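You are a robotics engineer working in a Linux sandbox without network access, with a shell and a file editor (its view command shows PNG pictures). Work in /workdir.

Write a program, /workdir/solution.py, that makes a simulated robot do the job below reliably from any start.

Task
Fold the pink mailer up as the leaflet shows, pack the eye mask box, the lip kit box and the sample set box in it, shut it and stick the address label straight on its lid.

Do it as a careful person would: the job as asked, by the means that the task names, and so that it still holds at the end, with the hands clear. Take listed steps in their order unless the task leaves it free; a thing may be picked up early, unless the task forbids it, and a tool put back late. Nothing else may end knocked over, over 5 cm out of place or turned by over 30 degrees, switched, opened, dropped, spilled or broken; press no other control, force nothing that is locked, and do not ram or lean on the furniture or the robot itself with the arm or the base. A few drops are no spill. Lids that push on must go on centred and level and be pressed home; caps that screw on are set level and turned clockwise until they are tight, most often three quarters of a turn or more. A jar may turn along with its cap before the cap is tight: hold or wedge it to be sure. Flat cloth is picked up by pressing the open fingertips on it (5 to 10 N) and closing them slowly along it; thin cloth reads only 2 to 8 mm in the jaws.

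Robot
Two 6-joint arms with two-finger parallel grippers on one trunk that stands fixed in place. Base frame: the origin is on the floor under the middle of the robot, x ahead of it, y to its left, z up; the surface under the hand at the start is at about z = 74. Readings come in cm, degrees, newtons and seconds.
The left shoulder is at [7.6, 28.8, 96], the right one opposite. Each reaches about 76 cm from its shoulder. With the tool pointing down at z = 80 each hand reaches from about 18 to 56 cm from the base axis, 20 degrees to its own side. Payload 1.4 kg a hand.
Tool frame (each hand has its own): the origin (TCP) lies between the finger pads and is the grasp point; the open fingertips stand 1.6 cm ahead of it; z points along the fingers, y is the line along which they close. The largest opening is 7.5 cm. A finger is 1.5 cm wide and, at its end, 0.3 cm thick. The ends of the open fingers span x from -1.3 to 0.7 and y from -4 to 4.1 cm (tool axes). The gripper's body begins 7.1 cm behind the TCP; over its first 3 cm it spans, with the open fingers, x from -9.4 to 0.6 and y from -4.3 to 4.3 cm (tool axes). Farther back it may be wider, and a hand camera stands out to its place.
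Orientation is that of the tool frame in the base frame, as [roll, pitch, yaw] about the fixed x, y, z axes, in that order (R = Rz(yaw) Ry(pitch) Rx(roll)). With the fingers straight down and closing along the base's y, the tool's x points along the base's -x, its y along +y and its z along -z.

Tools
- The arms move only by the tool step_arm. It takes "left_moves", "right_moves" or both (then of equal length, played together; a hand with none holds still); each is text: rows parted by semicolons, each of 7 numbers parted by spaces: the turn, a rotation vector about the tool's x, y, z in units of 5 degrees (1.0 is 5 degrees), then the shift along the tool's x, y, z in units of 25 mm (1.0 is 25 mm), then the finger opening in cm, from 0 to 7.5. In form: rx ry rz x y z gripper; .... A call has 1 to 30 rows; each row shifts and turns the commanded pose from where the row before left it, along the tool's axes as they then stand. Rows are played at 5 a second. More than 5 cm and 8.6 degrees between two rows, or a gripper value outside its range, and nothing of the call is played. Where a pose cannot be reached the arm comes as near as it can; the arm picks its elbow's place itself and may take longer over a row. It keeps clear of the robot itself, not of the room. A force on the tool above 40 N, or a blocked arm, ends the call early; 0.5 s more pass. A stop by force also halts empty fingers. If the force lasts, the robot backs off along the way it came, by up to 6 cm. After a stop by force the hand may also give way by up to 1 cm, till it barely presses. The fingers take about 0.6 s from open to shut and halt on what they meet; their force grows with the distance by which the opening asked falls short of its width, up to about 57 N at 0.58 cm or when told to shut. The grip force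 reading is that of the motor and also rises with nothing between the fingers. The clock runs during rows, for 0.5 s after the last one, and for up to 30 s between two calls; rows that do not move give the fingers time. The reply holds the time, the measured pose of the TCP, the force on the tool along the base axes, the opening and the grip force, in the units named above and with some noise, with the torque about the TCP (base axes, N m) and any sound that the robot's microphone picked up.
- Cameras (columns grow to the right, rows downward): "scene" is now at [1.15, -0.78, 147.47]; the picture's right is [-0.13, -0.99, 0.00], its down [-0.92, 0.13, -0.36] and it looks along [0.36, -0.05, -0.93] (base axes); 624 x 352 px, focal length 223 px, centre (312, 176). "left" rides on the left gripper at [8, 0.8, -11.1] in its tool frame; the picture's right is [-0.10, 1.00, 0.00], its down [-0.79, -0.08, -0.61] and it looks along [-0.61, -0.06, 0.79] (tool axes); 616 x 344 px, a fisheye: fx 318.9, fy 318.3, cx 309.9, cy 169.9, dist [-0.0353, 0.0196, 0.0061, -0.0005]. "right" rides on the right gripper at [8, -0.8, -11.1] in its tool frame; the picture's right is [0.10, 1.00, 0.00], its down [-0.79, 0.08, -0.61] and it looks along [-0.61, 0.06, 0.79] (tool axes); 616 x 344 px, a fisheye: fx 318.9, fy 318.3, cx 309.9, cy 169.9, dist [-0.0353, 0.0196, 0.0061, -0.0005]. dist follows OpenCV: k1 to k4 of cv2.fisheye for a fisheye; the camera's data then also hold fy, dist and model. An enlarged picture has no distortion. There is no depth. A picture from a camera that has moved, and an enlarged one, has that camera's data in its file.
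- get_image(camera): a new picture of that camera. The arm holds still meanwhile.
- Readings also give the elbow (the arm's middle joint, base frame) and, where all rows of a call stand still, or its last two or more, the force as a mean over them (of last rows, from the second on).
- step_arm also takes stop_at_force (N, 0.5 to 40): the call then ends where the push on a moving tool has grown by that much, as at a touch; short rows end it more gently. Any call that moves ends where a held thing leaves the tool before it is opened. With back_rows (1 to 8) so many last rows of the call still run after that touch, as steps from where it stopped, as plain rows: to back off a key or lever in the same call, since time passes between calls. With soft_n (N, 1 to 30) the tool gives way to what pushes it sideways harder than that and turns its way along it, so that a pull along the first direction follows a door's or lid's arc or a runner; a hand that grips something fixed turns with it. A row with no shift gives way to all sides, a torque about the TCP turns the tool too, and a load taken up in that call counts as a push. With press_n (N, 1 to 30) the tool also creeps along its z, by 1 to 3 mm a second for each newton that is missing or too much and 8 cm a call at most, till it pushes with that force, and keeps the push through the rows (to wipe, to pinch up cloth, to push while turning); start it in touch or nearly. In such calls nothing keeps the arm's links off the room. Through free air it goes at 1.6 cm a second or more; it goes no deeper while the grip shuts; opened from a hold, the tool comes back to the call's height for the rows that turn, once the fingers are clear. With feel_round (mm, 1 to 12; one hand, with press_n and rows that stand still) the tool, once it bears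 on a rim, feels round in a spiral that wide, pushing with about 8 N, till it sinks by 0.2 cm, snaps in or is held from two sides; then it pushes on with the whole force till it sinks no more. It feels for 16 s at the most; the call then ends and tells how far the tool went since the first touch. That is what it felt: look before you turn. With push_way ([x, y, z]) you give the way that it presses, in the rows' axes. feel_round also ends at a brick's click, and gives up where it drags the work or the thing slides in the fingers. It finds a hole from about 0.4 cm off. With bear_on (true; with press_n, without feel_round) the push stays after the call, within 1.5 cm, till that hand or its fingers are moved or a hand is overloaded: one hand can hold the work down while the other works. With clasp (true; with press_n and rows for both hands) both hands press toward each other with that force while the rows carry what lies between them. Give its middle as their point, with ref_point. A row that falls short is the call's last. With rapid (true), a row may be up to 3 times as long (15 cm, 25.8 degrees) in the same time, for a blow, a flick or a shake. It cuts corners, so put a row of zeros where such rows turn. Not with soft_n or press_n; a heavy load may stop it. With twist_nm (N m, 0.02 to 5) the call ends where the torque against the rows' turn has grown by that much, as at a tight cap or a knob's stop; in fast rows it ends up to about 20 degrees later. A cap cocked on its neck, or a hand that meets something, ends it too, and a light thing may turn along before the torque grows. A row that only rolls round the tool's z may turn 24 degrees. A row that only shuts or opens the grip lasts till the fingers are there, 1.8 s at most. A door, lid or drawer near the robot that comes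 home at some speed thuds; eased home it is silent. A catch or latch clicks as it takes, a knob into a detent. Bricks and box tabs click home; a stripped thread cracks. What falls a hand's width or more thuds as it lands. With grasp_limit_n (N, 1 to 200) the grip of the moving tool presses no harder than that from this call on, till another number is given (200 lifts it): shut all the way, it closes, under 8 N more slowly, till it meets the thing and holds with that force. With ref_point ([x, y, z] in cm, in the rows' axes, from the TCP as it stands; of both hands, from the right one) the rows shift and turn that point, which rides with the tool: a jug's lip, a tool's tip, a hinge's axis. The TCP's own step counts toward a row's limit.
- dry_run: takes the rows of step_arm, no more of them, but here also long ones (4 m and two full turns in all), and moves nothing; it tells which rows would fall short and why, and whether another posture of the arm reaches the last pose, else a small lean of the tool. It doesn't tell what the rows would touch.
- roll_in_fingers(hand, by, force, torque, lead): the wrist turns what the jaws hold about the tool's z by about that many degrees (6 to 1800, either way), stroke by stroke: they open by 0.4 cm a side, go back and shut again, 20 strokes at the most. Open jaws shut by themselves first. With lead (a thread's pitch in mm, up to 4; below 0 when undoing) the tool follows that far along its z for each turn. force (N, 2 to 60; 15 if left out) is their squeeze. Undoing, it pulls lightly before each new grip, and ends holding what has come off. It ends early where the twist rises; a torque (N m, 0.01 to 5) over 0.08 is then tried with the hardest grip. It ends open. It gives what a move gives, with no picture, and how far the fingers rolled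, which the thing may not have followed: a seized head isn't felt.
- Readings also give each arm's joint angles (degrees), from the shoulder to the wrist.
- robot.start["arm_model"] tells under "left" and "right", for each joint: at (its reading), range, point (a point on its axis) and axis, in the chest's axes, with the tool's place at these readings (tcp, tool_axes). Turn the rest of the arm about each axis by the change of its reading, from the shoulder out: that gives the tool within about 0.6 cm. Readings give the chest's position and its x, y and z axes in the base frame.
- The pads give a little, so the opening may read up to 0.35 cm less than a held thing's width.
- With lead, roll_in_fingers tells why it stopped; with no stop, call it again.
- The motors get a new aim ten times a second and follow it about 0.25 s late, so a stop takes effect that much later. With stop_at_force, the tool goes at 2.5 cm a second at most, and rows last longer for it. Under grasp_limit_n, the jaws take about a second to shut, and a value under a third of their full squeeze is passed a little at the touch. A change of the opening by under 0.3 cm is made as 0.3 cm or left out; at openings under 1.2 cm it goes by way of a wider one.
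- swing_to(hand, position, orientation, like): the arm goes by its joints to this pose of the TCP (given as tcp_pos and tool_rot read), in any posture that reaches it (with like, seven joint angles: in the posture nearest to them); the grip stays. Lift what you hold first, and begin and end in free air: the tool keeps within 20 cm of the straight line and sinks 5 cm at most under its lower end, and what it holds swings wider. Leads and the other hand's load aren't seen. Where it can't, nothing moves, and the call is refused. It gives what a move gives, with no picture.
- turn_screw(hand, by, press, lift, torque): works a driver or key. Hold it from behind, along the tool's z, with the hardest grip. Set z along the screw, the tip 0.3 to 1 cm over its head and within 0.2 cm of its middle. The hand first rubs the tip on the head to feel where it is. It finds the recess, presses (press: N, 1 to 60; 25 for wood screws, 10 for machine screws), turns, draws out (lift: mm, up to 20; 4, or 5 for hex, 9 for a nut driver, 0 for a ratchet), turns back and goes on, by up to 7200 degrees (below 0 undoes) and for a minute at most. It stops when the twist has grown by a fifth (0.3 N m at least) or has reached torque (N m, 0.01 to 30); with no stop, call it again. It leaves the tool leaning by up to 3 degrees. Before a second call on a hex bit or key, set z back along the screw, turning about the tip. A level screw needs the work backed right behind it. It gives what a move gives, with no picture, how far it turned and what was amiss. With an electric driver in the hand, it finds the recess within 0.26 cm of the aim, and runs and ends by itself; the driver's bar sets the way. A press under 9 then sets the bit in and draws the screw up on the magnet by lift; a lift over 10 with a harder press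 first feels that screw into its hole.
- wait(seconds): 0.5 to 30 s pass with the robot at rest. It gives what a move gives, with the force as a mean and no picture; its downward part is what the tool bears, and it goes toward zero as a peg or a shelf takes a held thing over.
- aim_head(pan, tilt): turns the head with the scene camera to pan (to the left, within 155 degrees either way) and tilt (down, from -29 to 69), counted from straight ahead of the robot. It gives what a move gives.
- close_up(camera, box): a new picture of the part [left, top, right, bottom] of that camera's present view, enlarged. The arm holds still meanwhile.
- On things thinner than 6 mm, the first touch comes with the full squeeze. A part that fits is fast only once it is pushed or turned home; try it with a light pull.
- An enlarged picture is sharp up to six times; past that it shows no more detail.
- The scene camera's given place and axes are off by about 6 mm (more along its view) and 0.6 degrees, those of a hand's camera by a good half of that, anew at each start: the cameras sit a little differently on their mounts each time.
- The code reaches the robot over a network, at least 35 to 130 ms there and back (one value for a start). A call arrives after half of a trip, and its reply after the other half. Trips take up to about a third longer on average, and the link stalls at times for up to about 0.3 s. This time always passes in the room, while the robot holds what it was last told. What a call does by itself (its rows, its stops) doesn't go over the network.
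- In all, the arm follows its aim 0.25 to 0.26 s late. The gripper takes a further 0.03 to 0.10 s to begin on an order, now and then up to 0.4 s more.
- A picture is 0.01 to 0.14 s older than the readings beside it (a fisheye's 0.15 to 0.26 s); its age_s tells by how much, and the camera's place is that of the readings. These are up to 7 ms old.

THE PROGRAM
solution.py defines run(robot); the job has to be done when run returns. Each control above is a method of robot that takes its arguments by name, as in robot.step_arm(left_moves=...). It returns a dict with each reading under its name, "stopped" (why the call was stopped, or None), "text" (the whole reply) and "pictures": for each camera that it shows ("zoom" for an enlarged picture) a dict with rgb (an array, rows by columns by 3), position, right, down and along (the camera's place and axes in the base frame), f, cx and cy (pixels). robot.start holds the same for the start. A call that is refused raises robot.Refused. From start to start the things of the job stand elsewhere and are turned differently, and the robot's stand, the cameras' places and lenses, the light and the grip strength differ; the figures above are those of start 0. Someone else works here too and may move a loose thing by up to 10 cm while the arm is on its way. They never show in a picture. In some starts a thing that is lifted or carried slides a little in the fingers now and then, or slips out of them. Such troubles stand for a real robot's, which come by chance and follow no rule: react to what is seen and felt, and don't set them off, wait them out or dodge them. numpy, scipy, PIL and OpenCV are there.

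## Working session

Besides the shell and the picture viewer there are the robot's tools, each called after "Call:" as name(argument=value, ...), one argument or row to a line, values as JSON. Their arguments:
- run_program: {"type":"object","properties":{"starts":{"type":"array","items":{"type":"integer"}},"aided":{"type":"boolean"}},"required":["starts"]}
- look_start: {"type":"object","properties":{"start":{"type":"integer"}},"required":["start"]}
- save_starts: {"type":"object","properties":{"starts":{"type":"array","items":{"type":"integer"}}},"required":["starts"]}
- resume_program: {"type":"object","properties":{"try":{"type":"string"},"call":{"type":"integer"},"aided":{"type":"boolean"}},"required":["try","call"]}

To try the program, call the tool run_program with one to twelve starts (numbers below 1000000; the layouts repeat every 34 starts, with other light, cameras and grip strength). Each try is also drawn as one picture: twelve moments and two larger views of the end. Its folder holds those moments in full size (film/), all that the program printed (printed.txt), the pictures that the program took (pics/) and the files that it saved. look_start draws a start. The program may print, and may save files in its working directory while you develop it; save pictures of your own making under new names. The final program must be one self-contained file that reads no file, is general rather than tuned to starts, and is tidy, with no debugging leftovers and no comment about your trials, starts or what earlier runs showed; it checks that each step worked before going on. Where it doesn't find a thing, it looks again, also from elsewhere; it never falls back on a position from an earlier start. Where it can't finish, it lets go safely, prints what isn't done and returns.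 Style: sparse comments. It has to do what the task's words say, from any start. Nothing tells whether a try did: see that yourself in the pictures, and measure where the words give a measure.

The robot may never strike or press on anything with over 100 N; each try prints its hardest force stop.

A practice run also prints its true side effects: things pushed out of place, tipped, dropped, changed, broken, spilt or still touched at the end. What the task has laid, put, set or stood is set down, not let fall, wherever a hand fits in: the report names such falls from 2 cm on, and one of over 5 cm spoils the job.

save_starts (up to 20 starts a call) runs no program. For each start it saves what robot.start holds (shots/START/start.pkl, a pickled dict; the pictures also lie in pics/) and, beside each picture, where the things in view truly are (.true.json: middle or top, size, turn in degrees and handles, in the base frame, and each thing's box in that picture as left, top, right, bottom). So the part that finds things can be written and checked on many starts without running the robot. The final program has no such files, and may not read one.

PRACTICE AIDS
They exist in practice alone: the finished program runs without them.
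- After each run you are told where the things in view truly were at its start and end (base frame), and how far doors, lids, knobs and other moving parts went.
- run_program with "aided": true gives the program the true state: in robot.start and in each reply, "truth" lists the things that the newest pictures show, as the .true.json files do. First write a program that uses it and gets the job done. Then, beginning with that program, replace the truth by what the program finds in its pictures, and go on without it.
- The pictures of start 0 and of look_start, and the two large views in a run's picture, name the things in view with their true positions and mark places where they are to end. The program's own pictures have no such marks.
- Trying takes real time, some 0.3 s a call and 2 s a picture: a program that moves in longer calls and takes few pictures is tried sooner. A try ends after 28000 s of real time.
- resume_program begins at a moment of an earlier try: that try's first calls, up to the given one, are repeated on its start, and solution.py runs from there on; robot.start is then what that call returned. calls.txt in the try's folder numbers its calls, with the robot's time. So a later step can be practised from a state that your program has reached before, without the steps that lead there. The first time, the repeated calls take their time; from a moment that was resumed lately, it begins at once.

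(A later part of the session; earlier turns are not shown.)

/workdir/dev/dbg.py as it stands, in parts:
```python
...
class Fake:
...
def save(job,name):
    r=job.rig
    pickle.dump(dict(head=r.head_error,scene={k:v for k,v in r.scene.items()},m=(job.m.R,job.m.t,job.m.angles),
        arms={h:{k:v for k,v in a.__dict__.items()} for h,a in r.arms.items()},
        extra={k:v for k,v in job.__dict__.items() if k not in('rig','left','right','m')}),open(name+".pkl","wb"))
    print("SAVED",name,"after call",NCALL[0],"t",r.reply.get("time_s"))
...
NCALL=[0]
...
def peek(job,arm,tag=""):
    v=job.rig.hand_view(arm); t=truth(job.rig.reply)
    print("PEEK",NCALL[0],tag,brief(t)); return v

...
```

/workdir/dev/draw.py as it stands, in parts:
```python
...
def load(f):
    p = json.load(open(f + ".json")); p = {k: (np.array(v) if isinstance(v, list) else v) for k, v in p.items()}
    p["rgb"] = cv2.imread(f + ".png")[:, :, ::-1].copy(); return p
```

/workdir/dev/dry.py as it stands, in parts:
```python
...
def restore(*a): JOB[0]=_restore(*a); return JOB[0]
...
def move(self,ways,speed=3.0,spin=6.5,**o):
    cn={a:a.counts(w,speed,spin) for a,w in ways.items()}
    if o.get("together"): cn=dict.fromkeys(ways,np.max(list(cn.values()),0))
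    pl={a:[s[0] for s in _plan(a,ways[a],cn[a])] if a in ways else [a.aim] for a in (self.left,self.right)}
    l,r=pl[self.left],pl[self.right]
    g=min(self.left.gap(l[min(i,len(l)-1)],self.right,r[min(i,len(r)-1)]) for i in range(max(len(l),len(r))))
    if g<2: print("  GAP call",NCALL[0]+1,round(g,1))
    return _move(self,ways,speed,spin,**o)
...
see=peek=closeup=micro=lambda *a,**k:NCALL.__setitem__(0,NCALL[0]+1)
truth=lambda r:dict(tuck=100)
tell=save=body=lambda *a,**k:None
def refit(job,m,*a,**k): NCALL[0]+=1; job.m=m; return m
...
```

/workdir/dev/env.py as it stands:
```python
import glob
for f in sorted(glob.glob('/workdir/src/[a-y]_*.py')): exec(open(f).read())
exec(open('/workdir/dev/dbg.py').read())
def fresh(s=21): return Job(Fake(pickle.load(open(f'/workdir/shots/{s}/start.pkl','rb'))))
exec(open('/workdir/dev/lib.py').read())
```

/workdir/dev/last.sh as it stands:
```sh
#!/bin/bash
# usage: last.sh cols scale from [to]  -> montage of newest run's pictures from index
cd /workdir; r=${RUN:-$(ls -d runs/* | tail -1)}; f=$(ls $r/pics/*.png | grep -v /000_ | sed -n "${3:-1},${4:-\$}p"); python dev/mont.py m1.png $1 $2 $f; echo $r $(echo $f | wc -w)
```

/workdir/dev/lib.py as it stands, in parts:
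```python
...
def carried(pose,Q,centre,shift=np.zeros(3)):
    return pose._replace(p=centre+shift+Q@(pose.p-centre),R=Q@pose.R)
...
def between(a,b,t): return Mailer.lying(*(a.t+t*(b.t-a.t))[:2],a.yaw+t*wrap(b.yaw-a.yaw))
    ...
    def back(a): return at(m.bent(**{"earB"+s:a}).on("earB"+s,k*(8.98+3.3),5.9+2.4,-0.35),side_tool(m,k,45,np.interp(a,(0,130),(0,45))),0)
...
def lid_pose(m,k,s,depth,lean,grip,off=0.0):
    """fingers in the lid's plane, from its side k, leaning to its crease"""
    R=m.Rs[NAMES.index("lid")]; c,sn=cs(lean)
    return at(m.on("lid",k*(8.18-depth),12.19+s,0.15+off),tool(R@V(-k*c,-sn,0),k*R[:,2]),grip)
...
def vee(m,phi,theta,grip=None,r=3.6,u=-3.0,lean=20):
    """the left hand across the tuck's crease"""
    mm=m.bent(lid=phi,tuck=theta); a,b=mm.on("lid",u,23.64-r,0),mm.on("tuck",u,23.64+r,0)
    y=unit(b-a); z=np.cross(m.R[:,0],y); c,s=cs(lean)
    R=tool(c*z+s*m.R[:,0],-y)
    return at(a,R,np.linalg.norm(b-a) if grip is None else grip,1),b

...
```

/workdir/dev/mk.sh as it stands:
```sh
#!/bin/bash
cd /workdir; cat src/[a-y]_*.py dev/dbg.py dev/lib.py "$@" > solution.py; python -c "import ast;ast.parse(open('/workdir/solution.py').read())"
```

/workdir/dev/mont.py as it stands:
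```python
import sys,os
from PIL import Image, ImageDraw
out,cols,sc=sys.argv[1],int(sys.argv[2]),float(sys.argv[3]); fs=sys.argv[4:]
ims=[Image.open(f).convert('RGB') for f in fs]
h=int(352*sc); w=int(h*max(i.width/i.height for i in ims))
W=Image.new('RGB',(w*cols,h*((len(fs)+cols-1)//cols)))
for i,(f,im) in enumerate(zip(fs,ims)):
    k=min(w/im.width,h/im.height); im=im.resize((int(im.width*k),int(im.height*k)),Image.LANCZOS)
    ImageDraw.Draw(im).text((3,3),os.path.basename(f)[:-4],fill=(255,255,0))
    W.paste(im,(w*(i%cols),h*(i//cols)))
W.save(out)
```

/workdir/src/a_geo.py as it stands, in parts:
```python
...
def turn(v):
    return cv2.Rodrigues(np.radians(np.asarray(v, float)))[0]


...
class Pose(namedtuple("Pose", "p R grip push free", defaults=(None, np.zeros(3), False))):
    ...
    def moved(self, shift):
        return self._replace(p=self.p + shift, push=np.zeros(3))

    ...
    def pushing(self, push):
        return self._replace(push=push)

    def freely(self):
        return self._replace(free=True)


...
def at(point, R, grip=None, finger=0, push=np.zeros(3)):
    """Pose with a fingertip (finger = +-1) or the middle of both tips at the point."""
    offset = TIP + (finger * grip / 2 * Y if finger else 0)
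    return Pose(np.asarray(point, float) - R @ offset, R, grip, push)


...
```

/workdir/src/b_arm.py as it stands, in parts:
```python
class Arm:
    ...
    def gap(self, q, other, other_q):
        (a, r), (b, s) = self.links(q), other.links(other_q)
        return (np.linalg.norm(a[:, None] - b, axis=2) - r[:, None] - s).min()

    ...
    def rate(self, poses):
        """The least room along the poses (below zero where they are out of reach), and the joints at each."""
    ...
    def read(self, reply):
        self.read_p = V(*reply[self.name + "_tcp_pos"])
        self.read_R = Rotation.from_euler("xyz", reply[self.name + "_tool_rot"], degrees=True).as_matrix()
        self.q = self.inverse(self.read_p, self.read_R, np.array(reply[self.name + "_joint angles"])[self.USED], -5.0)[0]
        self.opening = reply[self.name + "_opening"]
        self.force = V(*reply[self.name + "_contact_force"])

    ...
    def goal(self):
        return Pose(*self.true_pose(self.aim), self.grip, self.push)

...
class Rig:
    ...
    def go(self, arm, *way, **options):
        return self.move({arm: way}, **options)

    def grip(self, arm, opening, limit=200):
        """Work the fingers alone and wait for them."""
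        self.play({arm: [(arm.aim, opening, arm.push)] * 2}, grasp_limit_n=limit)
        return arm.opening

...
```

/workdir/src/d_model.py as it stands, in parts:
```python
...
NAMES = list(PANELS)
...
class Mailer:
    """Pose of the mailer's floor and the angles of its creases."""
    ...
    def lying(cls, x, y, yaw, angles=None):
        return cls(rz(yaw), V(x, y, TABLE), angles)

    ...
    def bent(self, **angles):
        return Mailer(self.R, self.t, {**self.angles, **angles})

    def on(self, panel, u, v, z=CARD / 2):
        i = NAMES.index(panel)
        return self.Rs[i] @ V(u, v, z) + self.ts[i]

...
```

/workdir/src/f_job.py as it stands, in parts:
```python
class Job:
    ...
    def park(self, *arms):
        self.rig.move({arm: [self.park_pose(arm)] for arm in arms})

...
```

View /workdir/start0/pics/000_scene.png

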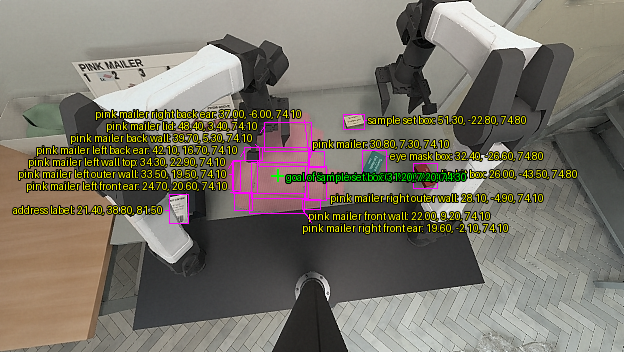

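```bash
cd /workdir && ls runs | tail -12 && cat runs/079_start4/printed.txt | tail -30; RUN=runs/074_start4 dev/last.sh 3 0.8; cat runs/074_start4/printed.txt | tail -40; sed -n '/^def run/,$p' runs/074_start4/solution.py
```

```text
068_start4
069_start4
070_start4
071_start4
072_start4
073_start4
074_start4
075_start4
076_start4
077_start4
078_start4
079_start4
 [267] right tip [ 6.12  5.41 12.37] goal [ 6.14  4.68 11.92] F [-0.23 -1.51 -0.1 ] open 0.2 grip 50.1
SEE 269  M=([38.8,0.9,74.2],-92.0,0) back=90.1 front=89.4 innerR=90.4 outerR=89.6 topL=87.1 topR=88.9 tuck=96.0 wingR=-3.8
   FIT [38.1   0.38 74.01] -91.8 tilt 0 {'lid': (1, 0.3), 'wingL': (1, 1.2)} 0.64 141
90 [272] left tip [-8.74  2.09 12.42] goal [-8.53  1.83 12.32] F [-3.06  2.01  0.7 ] open 7.49 grip 0.0
PEEK 273  M=([38.6,0.8,74.2],-90.0,0) back=89.6 innerL=92.2 innerR=90.4 lid=2.2 outerL=89.6 outerR=89.6 topL=87.1 topR=88.9 tuck=96.0 wingL=83.4 wingR=-2.9
PEEK 275  M=([39.4,0.0,74.2],-92.0,0) back=89.5 innerL=92.2 innerR=90.4 lid=2.1 outerL=89.6 outerR=89.6 topL=87.1 topR=88.9 tuck=95.9 wingL=51.8 wingR=-3.3
wing [276] left tip [-6.31  6.93 12.37] goal [-5.68  5.48 11.43] F [-0.11  0.2   1.3 ] open 0.0 grip 8.6
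PEEK 277 pinched M=([39.4,0.2,74.2],-92.0,0) back=89.5 innerL=92.2 innerR=90.4 lid=2.3 outerL=89.6 outerR=89.6 topL=87.1 topR=88.9 tuck=95.9 wingL=51.7 wingR=-3.5
Traceback (most recent call last):
  File "solution.py", line 1215, in run
    fold_wing(job,-1); fold_wing(job,1)
    ~~~~~~~~~^^^^^^^^
  File "solution.py", line 1189, in fold_wing
    if arm.opening<0.35: raise Failed("wing")
                         ^^^^^^^^^^^^^^^^^^^^
<run_path>.Failed: wing
runs/074_start4 14
SEE 266  M=([40.1,3.3,74.3],-95.0,1) back=91.2 front=89.4 innerR=92.0 lid=48.0 outerR=89.6 topL=87.0 topR=87.3 wingL=103.0 wingR=172.0
   FIT [39.37  2.83 74.  ] -95.3 tilt 0 {'lid': (49, 0.7), 'tuck': (1, 1.9)} 0.62 98
PEEK 268  M=([40.1,3.3,74.3],-95.0,1) back=91.2 front=89.4 innerR=92.0 lid=48.0 outerR=89.6 topL=87.0 topR=87.3 wingL=103.0 wingR=172.0
45 [269] left tip [-3.16 -8.01 13.71] goal [-3.   -8.07 13.06] F [-0.41  1.17  5.9 ] open 7.46 grip 0.2
PEEK 270  M=([39.6,3.3,74.1],-93.0,0) back=91.2 front=89.4 innerR=92.0 lid=52.3 outerR=89.6 topL=87.0 topR=87.3 tuck=36.1 wingL=103.0 wingR=172.0
90 [271] left tip [-3.21 -6.35 10.57] goal [-3.   -6.1  10.17] F [-0.93 -1.89  3.6 ] open 7.46 grip 0.4
PEEK 272  M=([39.8,3.3,74.1],-94.0,0) back=91.2 front=89.4 innerR=92.0 lid=52.1 outerR=89.6 topL=86.9 topR=87.3 tuck=90.9 wingL=103.0 wingR=172.0
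PEEK 274  M=([40.5,3.2,74.1],-97.0,0) back=91.2 front=89.5 innerR=92.0 lid=51.4 outerR=89.6 topL=86.9 topR=87.3 tuck=106.1 wingL=102.9 wingR=172.0
SEE 275 vee M=([40.5,3.2,74.1],-97.0,0) back=91.2 front=89.5 innerR=92.0 lid=51.4 outerR=89.6 topL=86.9 topR=87.3 tuck=106.1 wingL=102.9 wingR=172.0
SAVED vee after call 275 t None
vee [275] left tip [-2.86 -4.52 10.25] goal [-3.   -4.37  9.57] F [ 0.22 -0.18  2.4 ] open 4.65 grip None
SEE 278 R off M=([41.1,2.9,74.1],-98.0,0) earFL=89.5 front=89.5 innerL=92.4 innerR=92.0 lid=53.4 outerR=89.6 topL=86.9 topR=87.3 tuck=96.8 wingL=102.8 wingR=103.3
56 [279] left tip [-2.8  -0.44 10.96] goal [-3.   -0.38 10.62] F [ 0.88 -0.82  0.5 ] open 4.59 grip 1.1
PEEK 280 56 M=([41.4,2.8,74.1],-98.0,0) earFL=89.5 front=89.5 innerL=92.4 innerR=92.0 lid=60.9 outerR=89.6 topL=86.9 topR=87.3 tuck=92.4 wingL=102.8 wingR=103.2
61 [281] left tip [-2.8  -0.79 10.24] goal [-3.   -0.72 10.06] F [0.18 0.22 0.8 ] open 4.59 grip 0.4
PEEK 282 61 M=([41.5,2.8,74.1],-98.0,0) earFL=89.5 front=89.5 innerL=92.4 innerR=92.0 lid=66.3 outerR=89.6 topL=86.9 topR=87.3 tuck=90.8 wingL=102.8 wingR=103.2
66 [283] left tip [-2.87 -0.96  9.63] goal [-3.   -1.01  9.48] F [-0.19 -2.23  2.2 ] open 4.59 grip 0.2
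PEEK 284 66 M=([41.8,2.8,74.1],-99.0,0) earFL=89.5 front=89.5 innerR=92.0 lid=71.1 outerR=89.6 topL=86.9 topR=87.3 tuck=85.8 wingL=102.8 wingR=103.2
SEE 286 open M=([41.8,2.8,74.1],-99.0,0) earFL=89.5 front=89.5 innerR=92.0 lid=67.3 outerR=89.6 topL=86.9 topR=87.3 tuck=57.5 wingL=102.8 wingR=103.2
press [287] left tip [-2.42 -1.08  6.79] goal [-3.   -1.66  6.72] F [ 1.76 -0.54 12.1 ] open 7.49 grip 0.4
SEE 288 pressed M=([43.1,2.0,74.1],-97.0,0) earFL=89.5 front=89.8 innerL=92.4 innerR=92.0 lid=87.5 outerR=89.6 topL=86.9 topR=87.4 tuck=19.7 wingL=102.7 wingR=103.1
SEE 291 end M=([42.1,3.1,74.1],-96.0,0) back=91.2 front=90.2 innerR=92.0 lid=47.2 outerR=89.6 topL=86.9 topR=87.4 tuck=38.3 wingL=102.7 wingR=103.1
SAVED shut after call 291 t None
def run(robot):
    job=restore(robot,"/workdir/runs/073_start4/wings.pkl"); NCALL[0]=264; rig=job.rig; m=job.m
    L,Rt=job.left,job.right; U=m.R[:,0]
    rig.go(Rt,*[wing_pinch(m.bent(lid=a),1,0) for a in (10,20,30,40,52)],speed=1.5,spin=5)
    m=refit(job,m.bent(lid=48,back=91),dict(lid=5,tuck=2),uvz=(0,0,8),half=22)
    phi=m["lid"]+2; m=m.bent(lid=phi); V0,_=vee(m,phi,114,r=4.0)
    def tip(a,f=2.0,g=7.5):
        mm=m.bent(tuck=a); n=mm.Rs[NAMES.index("tuck")][:,2]
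        return at(mm.on("tuck",-3,23.64+np.interp(a,(50,114),(4.8,4.0)),-0.1),turn(U*np.interp(a,(0,90),(-25,0)))@V0.R,g,-1,f*n)
    rig.go(L,tip(-30,0).back(5).freely(),tip(-30,0)); peek(job,L)
    job.m=m.bent(tuck=112)
    rig.go(L,tip(-10,0),*[tip(a) for a in range(0,46,15)],speed=1.0); tell(job,L,"45",-1); peek(job,L)
    rig.go(L,*[tip(a) for a in range(60,91,15)],speed=1.0); tell(job,L,"90",-1); peek(job,L)
    rig.go(L,tip(105),tip(114,2,V0.grip+0.6),V0,speed=1.0); peek(job,L); see(job,"vee",(0,0,8),22)
    save(job,"vee"); tell(job,L,"vee",-1)
    if truth(rig.reply).get("tuck",0)<80: return
    rig.grip(Rt,2.2); rig.go(Rt,Rt.goal.back(9)); see(job,"R off",(0,0,8),22)
    for a in (56,61,66):
        rig.go(L,vee(m,a,114,r=4)[0],speed=0.7); tell(job,L,a,1); peek(job,L,a)
    P=vee(m,67,114,7.5,r=4)[0]
    rig.go(L,P,P,speed=0.7); see(job,"open",(0,0,8),22)
    def top(a): return at(m.bent(lid=a).on("lid",-3,23.64-4,0),V0.R,7.5,1)
    rig.go(L,top(76),top(82),top(88),top(88).pushing(-10*Z),speed=0.7); tell(job,L,"press",1); see(job,"pressed",(0,0,6),22)
    rig.go(L,top(90).moved(7*Z)); job.park(L); see(job,"end",(0,0,6),22)
    job.m=m.bent(lid=90,tuck=90); save(job,"shut")
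```

View /workdir/m1.png

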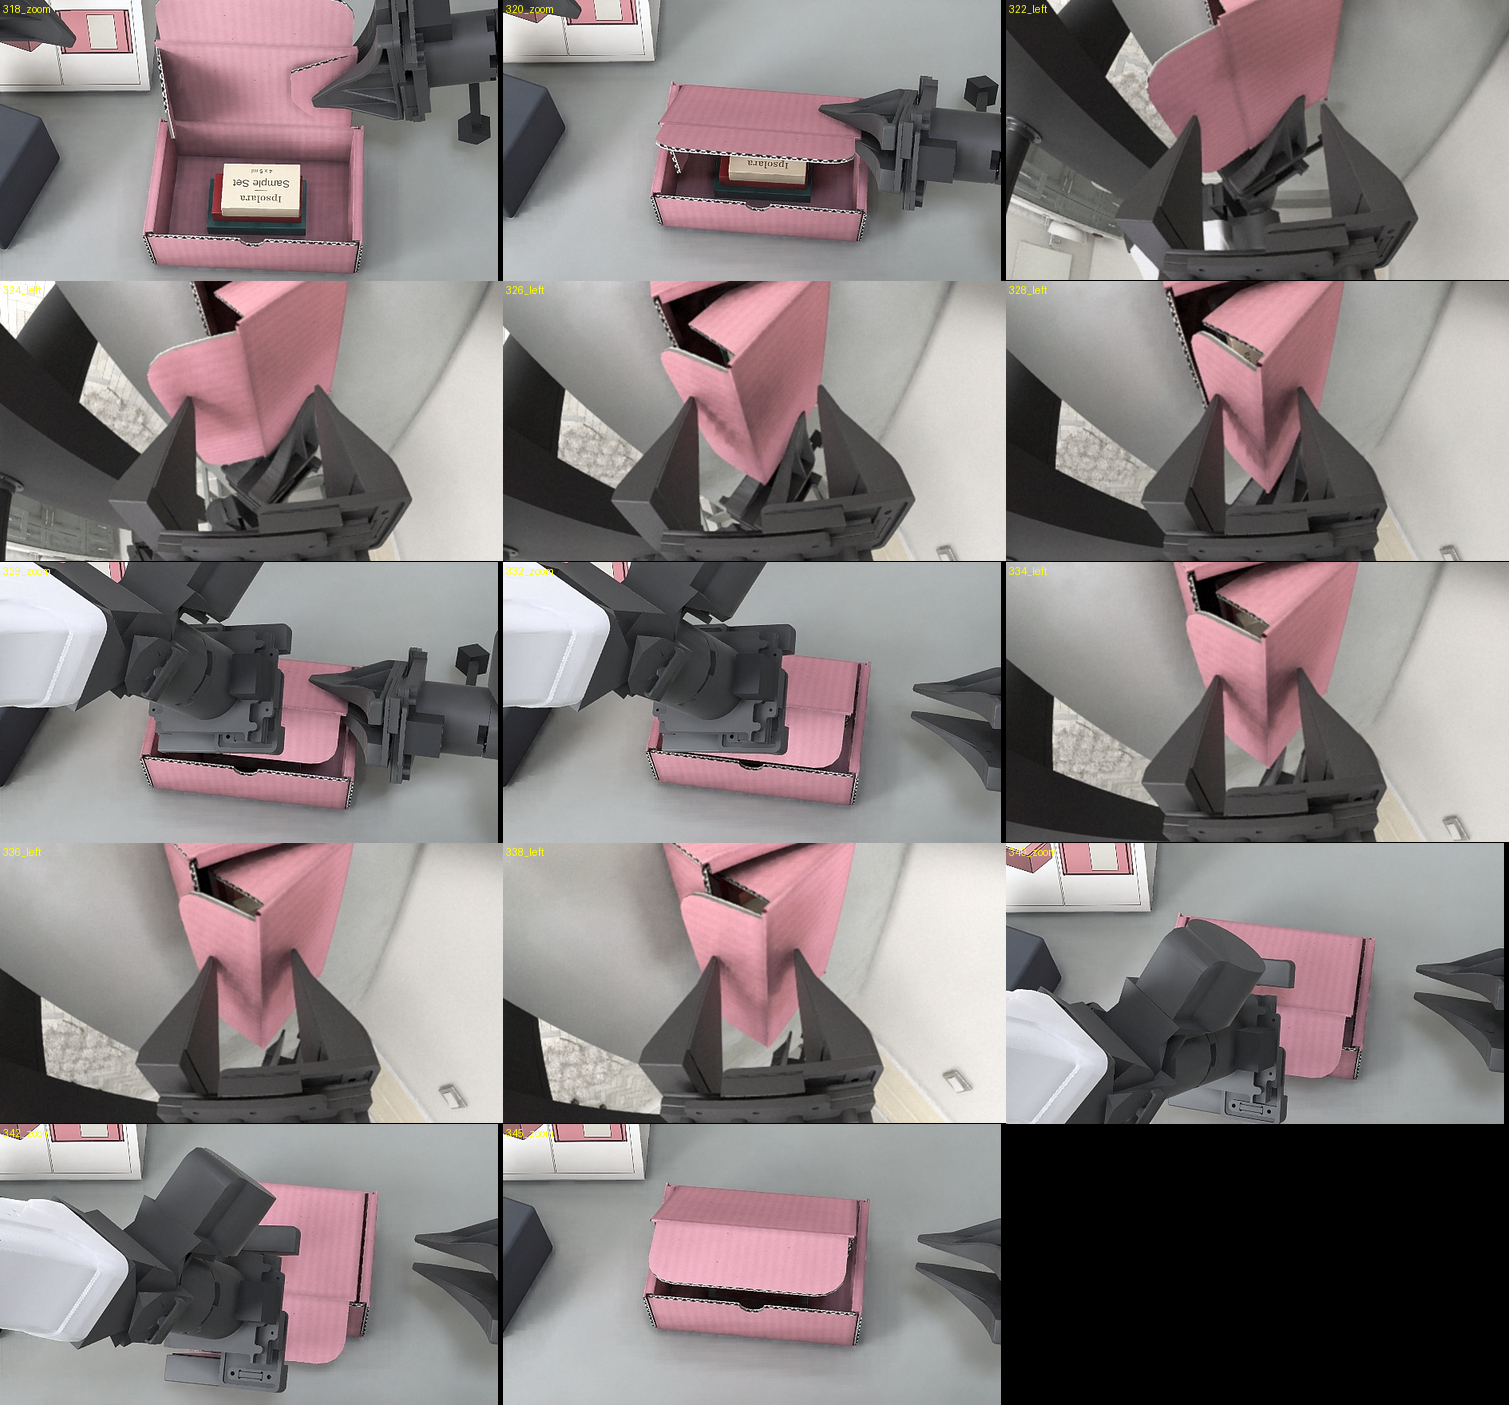

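```bash
cd /workdir && sed -n '/^def lid_pose/,$p' runs/073_start4/solution.py; cat runs/073_start4/printed.txt | cut -c1-230 | head -40
```

```text
def lid_pose(m,k,s,depth,lean,grip,off=0.0):
    """fingers in the lid's plane, from its side k, leaning to its crease"""
    R=m.Rs[NAMES.index("lid")]; c,sn=cs(lean)
    return at(m.on("lid",k*(8.18-depth),12.19+s,0.15+off),tool(R@V(-k*c,-sn,0),k*R[:,2]),grip)
def hold_lid(job,k):
    arm=job.right if k>0 else job.left; m=job.m; P=lid_pose(m,k,7,2.6,30,5,-0.3)
    job.rig.go(arm,P.back(11).freely(),P,lid_pose(m,k,7,2.6,30,2.5))
    job.rig.grip(arm,0); tell(job,arm,"hold lid")
def wing_pinch(m,k,grip): return lid_pose(m,k,5.0,2.6,12,grip,0.35) if k>0 else lid_pose(m,k,6.8,3.6,30,grip,0.35)
def fold_wing(job,k):
    rig=job.rig; arm=job.right if k>0 else job.left; m=job.m; wing="wingR" if k>0 else "wingL"
    P=wing_pinch(m,k,1.8); s=(m.local(P.p+P.R@TIP))[2]-6.45+0.5
    def tip(a,g,r=3.6): return at(m.bent(**{wing:a}).on(wing,k*(8.18+r),12.19+s,-0.3),P.R,g,k)
    if arm.grip==0: rig.grip(arm,4); rig.go(arm,arm.goal.back(10))
    rig.go(arm,tip(-40,7.5).back(6).freely(),tip(-40,7.5))
    rig.go(arm,*[tip(a,7.5) for a in range(-20,141,20)],tip(155,7.5,4.0),tip(160,2.4,3.8),P,speed=1.5)
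    rig.grip(arm,0,30); tell(job,arm,"wing"); peek(job,arm,"pinched")
def vee(m,phi,theta,grip=None,r=3.6,u=-3.0,lean=20):
    """the left hand across the tuck's crease"""
    mm=m.bent(lid=phi,tuck=theta); a,b=mm.on("lid",u,23.64-r,0),mm.on("tuck",u,23.64+r,0)
    y=unit(b-a); z=np.cross(m.R[:,0],y); c,s=cs(lean)
    R=tool(c*z+s*m.R[:,0],-y)
    return at(a,R,np.linalg.norm(b-a) if grip is None else grip,1),b
def run(robot):
    job=restore(robot,"/workdir/runs/069_start4/packed.pkl"); NCALL[0]=248; rig=job.rig; m=job.m
    L,Rt=job.left,job.right
    hold_lid(job,1); fold_wing(job,-1); fold_wing(job,1); see(job,"both",(0,3,8),22)
    rig.call("wait",seconds=1)
    rig.go(L,*[L.goal.opened(4)]*2,L.goal.opened(4).back(9),L.goal.opened(7.5).back(9).moved(6*Z),grasp_limit_n=200); see(job,"L off",(0,3,8),22)
    job.m=m=m.bent(wingL=95,wingR=172); save(job,"wings")
    phi=50
    rig.go(Rt,*[wing_pinch(m.bent(lid=a),1,0) for a in (10,20,30,40,phi)],speed=1.5,spin=5); see(job,"lowered",(0,3,8),22)
    job.m=m=m.bent(lid=phi); V0,_=vee(m,phi,112)
    def tip(a,g=7.5): return at(m.bent(tuck=a).on("tuck",-3,23.64+3.6,-0.15),V0.R,g,-1)
    rig.go(L,tip(-30).back(5).freely(),tip(-30)); peek(job,L)
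    job.m=m.bent(tuck=112)
    rig.go(L,*[tip(a) for a in range(-15,46,15)],speed=1.2); tell(job,L,"45",-1); peek(job,L)
    rig.go(L,*[tip(a) for a in range(60,106,15)],V0,V0,speed=1.2); peek(job,L); see(job,"vee",(0,0,8),22)
    save(job,"vee"); tell(job,L,"vee",-1)
    if abs(L.force[2])>9: return
    rig.go(Rt,*[Rt.goal.opened(2.2)]*2,Rt.goal.opened(2.2).back(9),grasp_limit_n=200); see(job,"R off",(0,0,8),22)
    for a in (56,62,68):
        rig.go(L,vee(m,a,112)[0],speed=0.7); tell(job,L,a,1); peek(job,L,a)
    rig.go(L,*[vee(m,70,112,7.5)[0]]*2,speed=0.7); see(job,"open",(0,0,8),22)
    def top(a): return at(m.bent(lid=a).on("lid",-3,23.64-3.6,0),V0.R,7.5,1)
    rig.go(L,top(76),top(82),top(90),top(90).pushing(-10*Z),speed=0.7); tell(job,L,"press",1); see(job,"pressed",(0,0,6),22)
    rig.go(L,top(90).moved(7*Z)); job.park(L); see(job,"end",(0,0,6),22)
    job.m=m.bent(lid=90,tuck=90); save(job,"shut")
hold lid [250] right tip [ 5.41  6.36 13.81] goal [ 5.59  6.32 13.42] F [0.59 0.31 0.3 ] open 0.2 grip 50.0
wing [253] left tip [-5.1   6.12 12.64] goal [-4.58  5.97 13.24] F [-1.07 -1.13  0.6 ] open 0.66 grip 45.4
PEEK 254 pinched M=([39.9,4.1,74.2],-91.0,0) back=89.7 earBL=89.5 innerL=92.4 outerL=89.6 topL=87.0 topR=87.3 wingL=172.0 wingR=-4.1
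wing [259] right tip [ 5.39  5.77 11.23] goal [ 5.58  5.9  11.44] F [-0.34  1.49 -0.1 ] open 0.73 grip 31.8
PEEK 260 pinched M=([39.5,3.4,74.2],-90.0,0) back=89.8 innerL=92.4 innerR=92.0 outerL=89.6 outerR=89.6 topL=87.0 topR=87.3 wingL=172.0 wingR=172.0
SEE 261 both M=([39.5,3.4,74.2],-90.0,0) back=89.8 innerL=92.4 innerR=92.0 outerL=89.6 outerR=89.6 topL=87.0 topR=87.3 wingL=172.0 wingR=172.0
SEE 264 L off M=([39.8,3.7,74.1],-93.0,0) back=89.9 earFR=89.5 front=89.4 innerR=92.0 outerR=89.6 topL=87.0 topR=87.3 wingL=103.1 wingR=172.0
SAVED wings after call 264 t None
SEE 266 lowered M=([40.1,3.4,74.3],-95.0,1) back=91.2 earFR=89.5 front=89.4 innerR=92.0 lid=46.3 outerR=89.6 topL=87.0 topR=87.3 wingL=103.0 wingR=172.0
PEEK 268  M=([40.1,3.4,74.3],-95.0,1) back=91.2 front=89.4 innerL=92.4 innerR=92.0 lid=46.4 outerR=89.6 topL=87.0 topR=87.3 wingL=103.0 wingR=172.0
45 [269] left tip [-2.58 -4.56 15.38] goal [-3.   -6.09 14.13] F [-2.01  0.35  5.  ] open 7.42 grip 0.1
PEEK 270  M=([40.0,3.2,74.1],-94.0,0) back=91.2 front=89.4 innerL=92.4 innerR=92.0 lid=49.2 outerR=89.6 topL=87.0 topR=87.3 tuck=8.9 wingL=103.0 wingR=172.0
PEEK 272  M=([40.6,3.0,74.1],-96.0,0) back=91.0 front=89.4 innerL=92.4 innerR=92.0 lid=52.3 outerR=89.6 topL=87.0 topR=87.3 wingL=102.9 wingR=172.0
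SEE 273 vee M=([40.6,3.0,74.1],-96.0,0) back=91.0 front=89.4 innerL=92.4 innerR=92.0 lid=52.3 outerR=89.6 topL=87.0 topR=87.3 wingL=102.9 wingR=172.0
SAVED vee after call 273 t None
vee [273] left tip [-1.67 -2.04 13.61] goal [-3.   -3.83 10.7 ] F [-0.18 -0.5   9.9 ] open 4.32 grip None
```

```bash
cd /workdir && cat > dev/t.py <<'E'
exec(open('/workdir/dev/env.py').read())
job=restore(Fake(pickle.load(open('/workdir/shots/4/start.pkl','rb'))),"/workdir/runs/073_start4/wings.pkl")
L,R=job.left,job.right; ang=job.m.angles
for yaw in (-92,-105,-115,-125,-135):
  for x,y in ((38,-8),(38,0),(42,-8),(42,0),(42,6),(46,-4),(46,4)):
    m=Mailer.lying(x,y,yaw,ang); out=[]
    for lean in (10,18):
        r=[R.rate([lid_pose(m.bent(lid=a),1,6.3,2.6,lean,0)])[0] for a in (0,30,50,60,68)]
        out.append(np.round(r,1))
    rl=[L.rate([vee(m,a,th,r=4)[0]])[0] for a,th in ((50,114),(68,114))]
    qL=L.rate([vee(m,60,114,r=4)[0]])[1][0]; qR=R.rate([lid_pose(m.bent(lid=60),1,6.3,2.6,10,0)])[1][0]
    print(yaw,x,y,*out,np.round(rl,1),round(L.gap(qL,R,qR),1))
E
python dev/t.py
```

```text
-92 38 -8 [ 1.2  1.4  1.5  1.5 -9. ] [  3.9   4.5   4.9   1.8 -11.6] [14.7  9. ] 8.0
-92 38 0 [  3.2   5.2  -0.2 -11.  -16.3] [  5.4   7.    3.5  -8.5 -15.9] [14.6  8.9] 8.6
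-92 42 -8 [ 1.2  1.4  1.5  1.6 -0.2] [ 3.9  4.4  4.8  4.9 -4. ] [16.9 12.5] 8.2
-92 42 0 [  3.    4.8   3.4  -3.7 -10.8] [ 5.2  7.1  6.3  0.9 -9.9] [16.8 12.4] 8.2
-92 42 6 [ 5.1  5.3  2.7 -3.4 -9.9] [ 6.9  7.2  5.7  1.2 -8.2] [16.7 12.4] 8.2
-92 46 -4 [ 1.7  2.8  3.5  3.7 -1.2] [ 4.3  5.8  6.5  4.8 -0.3] [16.8 12.7] 8.4
-92 46 4 [ 4.   5.4  5.2  1.9 -3.6] [ 6.   7.2  6.5  3.6 -1.1] [16.7 12.6] 8.4
-105 38 -8 [  3.1   5.1 -11.4 -20.5 -31. ] [  5.4   6.4  -4.4 -18.8 -37.6] [15.3  9.9] 11.5
-105 38 0 [  5.4   2.2 -13.6 -21.3 -29. ] [  7.5   6.7  -6.6 -17.  -26.3] [15.2  9.8] 12.8
-105 42 -8 [  3.2   5.1  -4.2 -13.4 -19.5] [  5.4   7.    2.3 -11.2 -19.6] [16.9 12.8] 9.7
-105 42 0 [  5.4   4.6  -8.1 -14.2 -19.5] [  7.5   7.    1.1 -10.7 -17.5] [16.7 12.7] 10.4
-105 42 6 [  5.5   4.6  -4.8 -11.4 -15.5] [  7.6   7.1   2.3  -6.6 -12.7] [15.6 12.6] 9.3
-105 46 -4 [  4.8   5.2   0.8  -9.4 -13.8] [  6.7   7.    3.9  -4.6 -12.6] [16.8 12.7] 8.7
-105 46 4 [  5.5   5.3   1.   -7.4 -11.6] [ 7.6  7.1  4.1 -1.1 -9.5] [15.5 12.6] 8.5
-115 38 -8 [  5.3  -2.2 -24.6 -39.6 -51.5] [  7.4   3.4 -16.2 -35.6 -50. ] [15.9 10.8] 14.6
-115 38 0 [  5.4  -5.  -19.4 -29.  -42.7] [  7.5   4.5 -11.1 -20.3 -30.9] [15.4 10.7] 17.1
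-115 42 -8 [  5.3   2.4 -14.4 -23.  -34.3] [  7.4   6.5  -8.4 -19.2 -34.1] [16.6 12.8] 13.4
-115 42 0 [  5.4   1.4 -13.  -19.5 -25.6] [  7.5   6.8  -4.7 -14.  -20.8] [14.2 12.6] 12.8
-115 42 6 [  5.5   2.3  -9.3 -14.  -18. ] [  7.6   7.    1.1  -8.7 -13.4] [11.6 11.7] 10.7
-115 46 -4 [  5.4   3.8  -9.1 -14.8 -20. ] [  7.5   7.    0.8 -10.9 -17.3] [14.7 12.7] 11.0
-115 46 4 [  5.5   4.   -4.7 -10.9 -14.6] [  7.6   7.    2.4  -4.9 -11.2] [11.6 11.7] 9.4
-125 38 -8 [  4.4 -12.8 -36.9 -52.4 -48. ] [  6.6   1.2 -27.9 -39.2 -59.8] [14.4 12. ] 7.7
-125 38 0 [  2.5 -10.3 -22.1 -32.7 -42.3] [  7.3   3.3 -11.4 -18.6 -24.9] [11.4 11.5] 16.3
-125 42 -8 [  5.3  -6.2 -21.9 -38.6 -45.6] [  7.4   4.2 -13.3 -26.  -40.4] [13.2 12.7] 16.6
-125 42 0 [  4.6  -4.  -15.8 -21.9 -27.6] [  7.5   4.9  -6.8 -14.1 -19.6] [10.3 10.3] 14.5
-125 42 6 [  4.9   0.9 -10.1 -14.1 -17.4] [  7.6   5.4   0.4  -7.  -11.6] [7.5 7.4] 10.9
-125 46 -4 [  5.3   1.  -12.9 -19.  -24.6] [  7.5   6.6  -4.1 -13.  -19.1] [10.8 10.9] 12.9
-125 46 4 [  5.5   2.3  -7.7 -12.1 -15.4] [  7.6   7.    2.   -4.9 -10.6] [7.6 7.5] 10.1
-135 38 -8 [ -0.6 -25.4 -39.6 -53.2 -78.1] [  3.6  -1.7 -27.4 -35.3 -42.2] [10.5 10.5] 3.9
-135 38 0 [ -1.1 -11.6 -19.7 -24.3 -28.4] [  5.    3.1  -8.6 -13.5 -17.5] [7.4 7.2] 16.3
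-135 42 -8 [  2.5 -12.  -30.7 -40.2 -46.6] [  6.6   2.7 -14.4 -23.4 -37.1] [9.3 9.3] 13.5
-135 42 0 [  2.2  -7.1 -15.4 -19.8 -23.6] [  7.5   3.9  -4.2 -11.2 -15.2] [6.2 6.1] 13.8
-135 42 6 [  3.2   0.7  -8.9 -11.8 -14.2] [ 7.6  4.3 -0.2 -1.5 -7.9] [3.5 2.8] 10.0
-135 46 -4 [  4.1  -3.8 -14.6 -19.9 -24.6] [  7.5   5.3  -4.7 -12.2 -16.9] [6.8 6.8] 13.8
-135 46 4 [  4.6   1.6  -7.3 -11.  -13.6] [ 7.6  6.2  1.6 -1.3 -7.8] [3.6 3.1] 9.7
```

```bash
cd /workdir && cat > dev/t.py <<'E'
exec(open('/workdir/dev/env.py').read())
job=restore(Fake(pickle.load(open('/workdir/shots/4/start.pkl','rb'))),"/workdir/runs/073_start4/wings.pkl")
L,R=job.left,job.right; ang=job.m.angles
for yaw in (-85,-78,-70,-60):
  for x,y in ((38,-8),(38,0),(42,-8),(42,0),(42,6),(46,-4),(46,4)):
    m=Mailer.lying(x,y,yaw,ang); out=[]
    for lean in (10,18):
        r=[R.rate([lid_pose(m.bent(lid=a),1,6.3,2.6,lean,0)])[0] for a in (0,30,50,60,68)]
        out.append(np.round(r,1))
    rl=[L.rate([vee(m,a,th,r=4)[0]])[0] for a,th in ((50,114),(68,114))]
    qL=L.rate([vee(m,60,114,r=4)[0]])[1][0]; qR=R.rate([lid_pose(m.bent(lid=60),1,6.3,2.6,10,0)])[1][0]
    print(yaw,x,y,*out,np.round(rl,1),round(L.gap(qL,R,qR),1),qR.round())
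E
python dev/t.py
```

```text
-85 38 -8 [  0.5  -6.4  -9.2 -10.5 -10.6] [4.1 3.4 2.8 2.5 2.4] [14.4  8.6] 8.2 [  -4.   34.  137.   -8.    1. -121.]
-85 38 0 [  1.7   2.9   3.7  -0.5 -10.2] [  4.3   6.    6.5   1.5 -10. ] [14.3  8.5] 8.0 [ 12.  45. 146. -87.  14. -71.]
-85 42 -8 [ 0.5 -6.  -8.5 -9.5 -9.3] [4.1 3.4 2.8 2.6 2.4] [16.9 12.1] 8.4 [  -3.   38.  128.   -5.    1. -121.]
-85 42 0 [ 1.6  2.6  3.2  3.5 -1.9] [ 4.2  5.6  6.5  4.7 -1.2] [16.8 12. ] 8.1 [ 11.  46. 136. -77.  12. -73.]
-85 42 6 [ 3.2  5.1  5.2  2.1 -3.8] [ 5.3  7.2  6.6  3.7 -1.6] [16.7 11.9] 8.2 [ 20.  49. 132. -82.  22. -66.]
-85 46 -4 [1.2 1.2 1.2 1.2 1.2] [3.9 4.1 4.3 4.4 4.5] [16.8 12.8] 8.3 [  3.  45. 127. -53.   6. -87.]
-85 46 4 [2.3 3.8 4.6 5.  2.1] [4.7 6.6 6.6 6.2 2.7] [16.7 12.6] 8.3 [ 15.  50. 124. -73.  17. -69.]
-78 38 -8 [-11.7 -17.7 -25.3 -30.2 -44.5] [ 0.9 -6.2 -8.3 -8.8 -8.3] [14.   8.4] 5.9 [  -3.   43.  112.   70.    3. -121.]
-78 38 0 [1.2 1.2 1.3 1.3 1.3] [3.9 4.2 4.5 4.6 1.4] [13.9  8.3] 7.9 [ 11.  42. 139. -63.   6. -85.]
-78 42 -8 [-17.2 -17.7 -25.  -30.  -39. ] [-5.1 -6.3 -8.2 -8.4 -7.7] [16.9 11.8] 6.2 [  -3.   49.  100.   75.    3. -121.]
-78 42 0 [1.3 1.  0.9 0.9 0.9] [3.9 4.  4.1 4.2 4.2] [16.8 11.7] 8.1 [  9.  44. 128. -50.   5. -90.]
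-78 42 6 [1.7 2.8 3.4 3.7 2.5] [4.3 5.7 6.6 6.3 2.9] [16.7 11.6] 8.1 [ 18.  49. 125. -70.  13. -72.]
-78 46 -4 [-11.9  -8.7 -12.1 -13.8 -14.2] [-8.   3.2  2.5  2.2  1.9] [16.9 12.8] 8.3 [   3.   48.  104.   20.    1. -121.]
-78 46 4 [1.3 1.8 2.1 2.3 2.4] [4.  4.7 5.3 5.5 5.7] [16.7 12.6] 8.2 [ 14.  50. 116. -57.   9. -78.]
-70 38 -8 [-22.7 -25.2 -35.3 -40.2 -35.7] [-12.6 -14.3 -20.7 -24.9 -29.1] [12.3  7.4] 6.4 [  -3.   54.   94.   91.    8. -121.]
-70 38 0 [-11.6  -9.8 -14.  -16.4 -17.5] [3.1 3.2 2.4 2.  1.8] [12.2  7.3] 7.9 [  10.   43.  115.   22.    1. -121.]
-70 42 -8 [-20.  -22.1 -32.7 -37.8 -29. ] [-20.3 -14.5 -20.7 -24.7 -28.8] [15.9 11.3] 8.4 [  -3.   64.   78.   91.    7. -121.]
-70 42 0 [-14.2 -12.  -17.  -20.4 -22.6] [-10.4   1.6   1.7   1.7   1.4] [15.9 11.2] 7.6 [   9.   49.   99.   43.    1. -121.]
-70 42 6 [-2.   1.   0.9  0.8  0.8] [2.8 3.9 4.  4.  4. ] [15.8 11.1] 8.0 [ 17.  48. 115. -41.   5. -91.]
-70 46 -4 [-15.3 -16.7 -29.4 -34.7 -27.2] [ -9.4  -9.2 -12.3 -13.4 -14.4] [16.9 12.8] 7.3 [   3.   66.   67.   91.    4. -121.]
-70 46 4 [-2.9 -3.5 -4.5 -2.2 -2.6] [-2.5  3.4  2.9  2.8  2.6] [16.7 12.7] 8.3 [  13.   52.   98.   -2.    2. -117.]
-60 38 -8 [-22.6 -24.5 -34.1 -39.5 -31.2] [-21.2 -23.6 -34.  -39.  -43. ] [10.6  5.7] 8.9 [  -2.   75.   68.   91.    9. -121.]
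-60 38 0 [-19.5 -21.2 -32.1 -37.1 -29.2] [-17.5 -11.7 -16.4 -19.  -21.8] [10.5  5.6] 7.1 [  10.   61.   79.   91.    5. -121.]
-60 42 -8 [-17.4 -23.8 -29.  -34.  -19.5] [-17.6 -20.6 -31.6 -36.7 -40.7] [14.1  9.6] 10.4 [  -1.   98.   15.   91.    2. -121.]
-60 42 0 [-16.2 -17.5 -27.7 -33.1 -24.1] [-13.4 -13.  -18.2 -21.3 -24.5] [14.   9.5] 11.0 [   9.   78.   50.   91.    4. -121.]
-60 42 6 [ -8.8 -14.  -21.7 -27.  -31.7] [-3.6 -4.7 -5.4 -4.7 -1.5] [13.9  9.4] 6.6 [  17.   63.   69.   79.    2. -121.]
-60 46 -4 [-17.7 -18.6 -26.9 -31.2 -16.6] [-12.  -16.2 -28.1 -33.7 -37.6] [16.9 12.8] 11.2 [   4.   97.   11.   91.    1. -121.]
-60 46 4 [ -6.  -10.8 -22.1 -28.6 -21.8] [ -5.7 -12.  -12.1 -13.  -13.7] [16.7 12.7] 10.7 [  13.   90.   19.   91.    1. -121.]
```

```bash
cd /workdir && cat > dev/e.py <<'E'
def run(robot):
    job=restore(robot,"/workdir/runs/073_start4/wings.pkl"); NCALL[0]=264; rig=job.rig; m=job.m
    L,Rt=job.left,job.right
    m0=m; m=Mailer.lying(42,5,-78,m.angles)
    def hold(m,a): return lid_pose(m.bent(lid=a),1,5.0,2.6,12,0,0.35)
    mid=between(m0,m,0.5).bent(**m.angles)
    rig.go(Rt,hold(m0,0).moved(0.8*Z),hold(mid,0).moved(0.8*Z),hold(m,0).moved(0.8*Z),hold(m,0),*[hold(m,a) for a in (10,20,30,40,52)],speed=1.5,spin=5)
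    m=refit(job,m.bent(lid=48,back=91),dict(lid=5,tuck=2),uvz=(0,0,8),half=22); U=m.R[:,0]; W=m.R[:,1]
    phi=m["lid"]+2; m=m.bent(lid=phi); V0,_=vee(m,phi,118,r=4.0); H=Rt.goal
    def tip(a,f=2.4,g=7.5):
        mm=m.bent(tuck=a); n=mm.Rs[NAMES.index("tuck")][:,2]
        return at(mm.on("tuck",-3,23.64+np.interp(a,(50,114),(4.8,4.0)),-0.1),turn(U*np.interp(a,(0,90),(-25,0)))@V0.R,g,-1,f*n)
    rig.go(L,tip(-30,0).back(5).freely(),tip(-30,0))
    job.m=m.bent(tuck=112)
    rig.go(L,tip(-10,0),*[tip(a) for a in range(0,46,15)],speed=1.0); tell(job,L,"45",-1); peek(job,L)
    rig.move({L:[*[tip(a) for a in range(60,106,15)],tip(114,2.4,V0.grip+0.6)],Rt:[H.pushing(-1.0*W-2*Z)]},speed=1.0); tell(job,L,"114",-1); peek(job,L)
    rig.go(L,V0.pushing(1.5*W),speed=1.0); peek(job,L); m2=refit(job,m.bent(tuck=112),dict(lid=5,tuck=6),uvz=(0,0,8),half=22)
    save(job,"vee"); tell(job,L,"vee",-1); job.m=m
    if truth(rig.reply).get("tuck",0)<80: return
    for a in (56,61,66):
        Q=turn(U*(a-phi)); c=m(0,5.9,6.44)
        rig.move({L:[vee(m,a,118,r=4)[0].pushing(1.5*W)],Rt:[carried(H,Q,c).pushing(-1.0*W-2*Z)]},speed=0.7,together=True); tell(job,L,a,1); tell(job,Rt); peek(job,L,a)
    see(job,"in",(0,0,8),22); save(job,"in")
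    rig.grip(Rt,1.8); rig.go(Rt,Rt.goal.back(9)); see(job,"R off",(0,0,8),22)
    P=vee(m,68,114,7.5,r=4)[0]
    rig.go(L,P,P,speed=0.7); peek(job,L,"open")
    def top(a): return at(m.bent(lid=a).on("lid",-3,23.64-4,0),V0.R,7.5,1)
    rig.go(L,top(76),top(82),top(88),top(88).pushing(-8*Z),speed=0.7); tell(job,L,"press",1); see(job,"pressed",(0,0,6),22)
    rig.go(L,top(90).moved(7*Z)); job.park(L); see(job,"end",(0,0,6),22)
    job.m=m.bent(lid=90,tuck=90); save(job,"shut")
E
dev/mk.sh dev/e.py && python dev/dry.py
```

```text
  HIT call 265 right lid -0.6 step 12 / 17 sphere 20
  HIT call 265 right wingR -0.6 step 12 / 17 sphere 20
  HIT call 275 left tuck -1.6 step 1 / 2 sphere 20
  HIT call 277 left tuck -2.3 step 1 / 2 sphere 20
  HIT call 279 left tuck -1.7 step 0 / 2 sphere 20
  WARN call 283 right room 0.5 step 2 / 3 joint margin [151.  66.  46.  14.   2.   3.]
  HIT call 285 left tuck -1.6 step 3 / 4 sphere 17
  HIT call 287 left tuck -1.4 step 6 / 10 sphere 17
  HIT call 289 left tuck -2.5 step 1 / 3 sphere 20
dry ok 291
```

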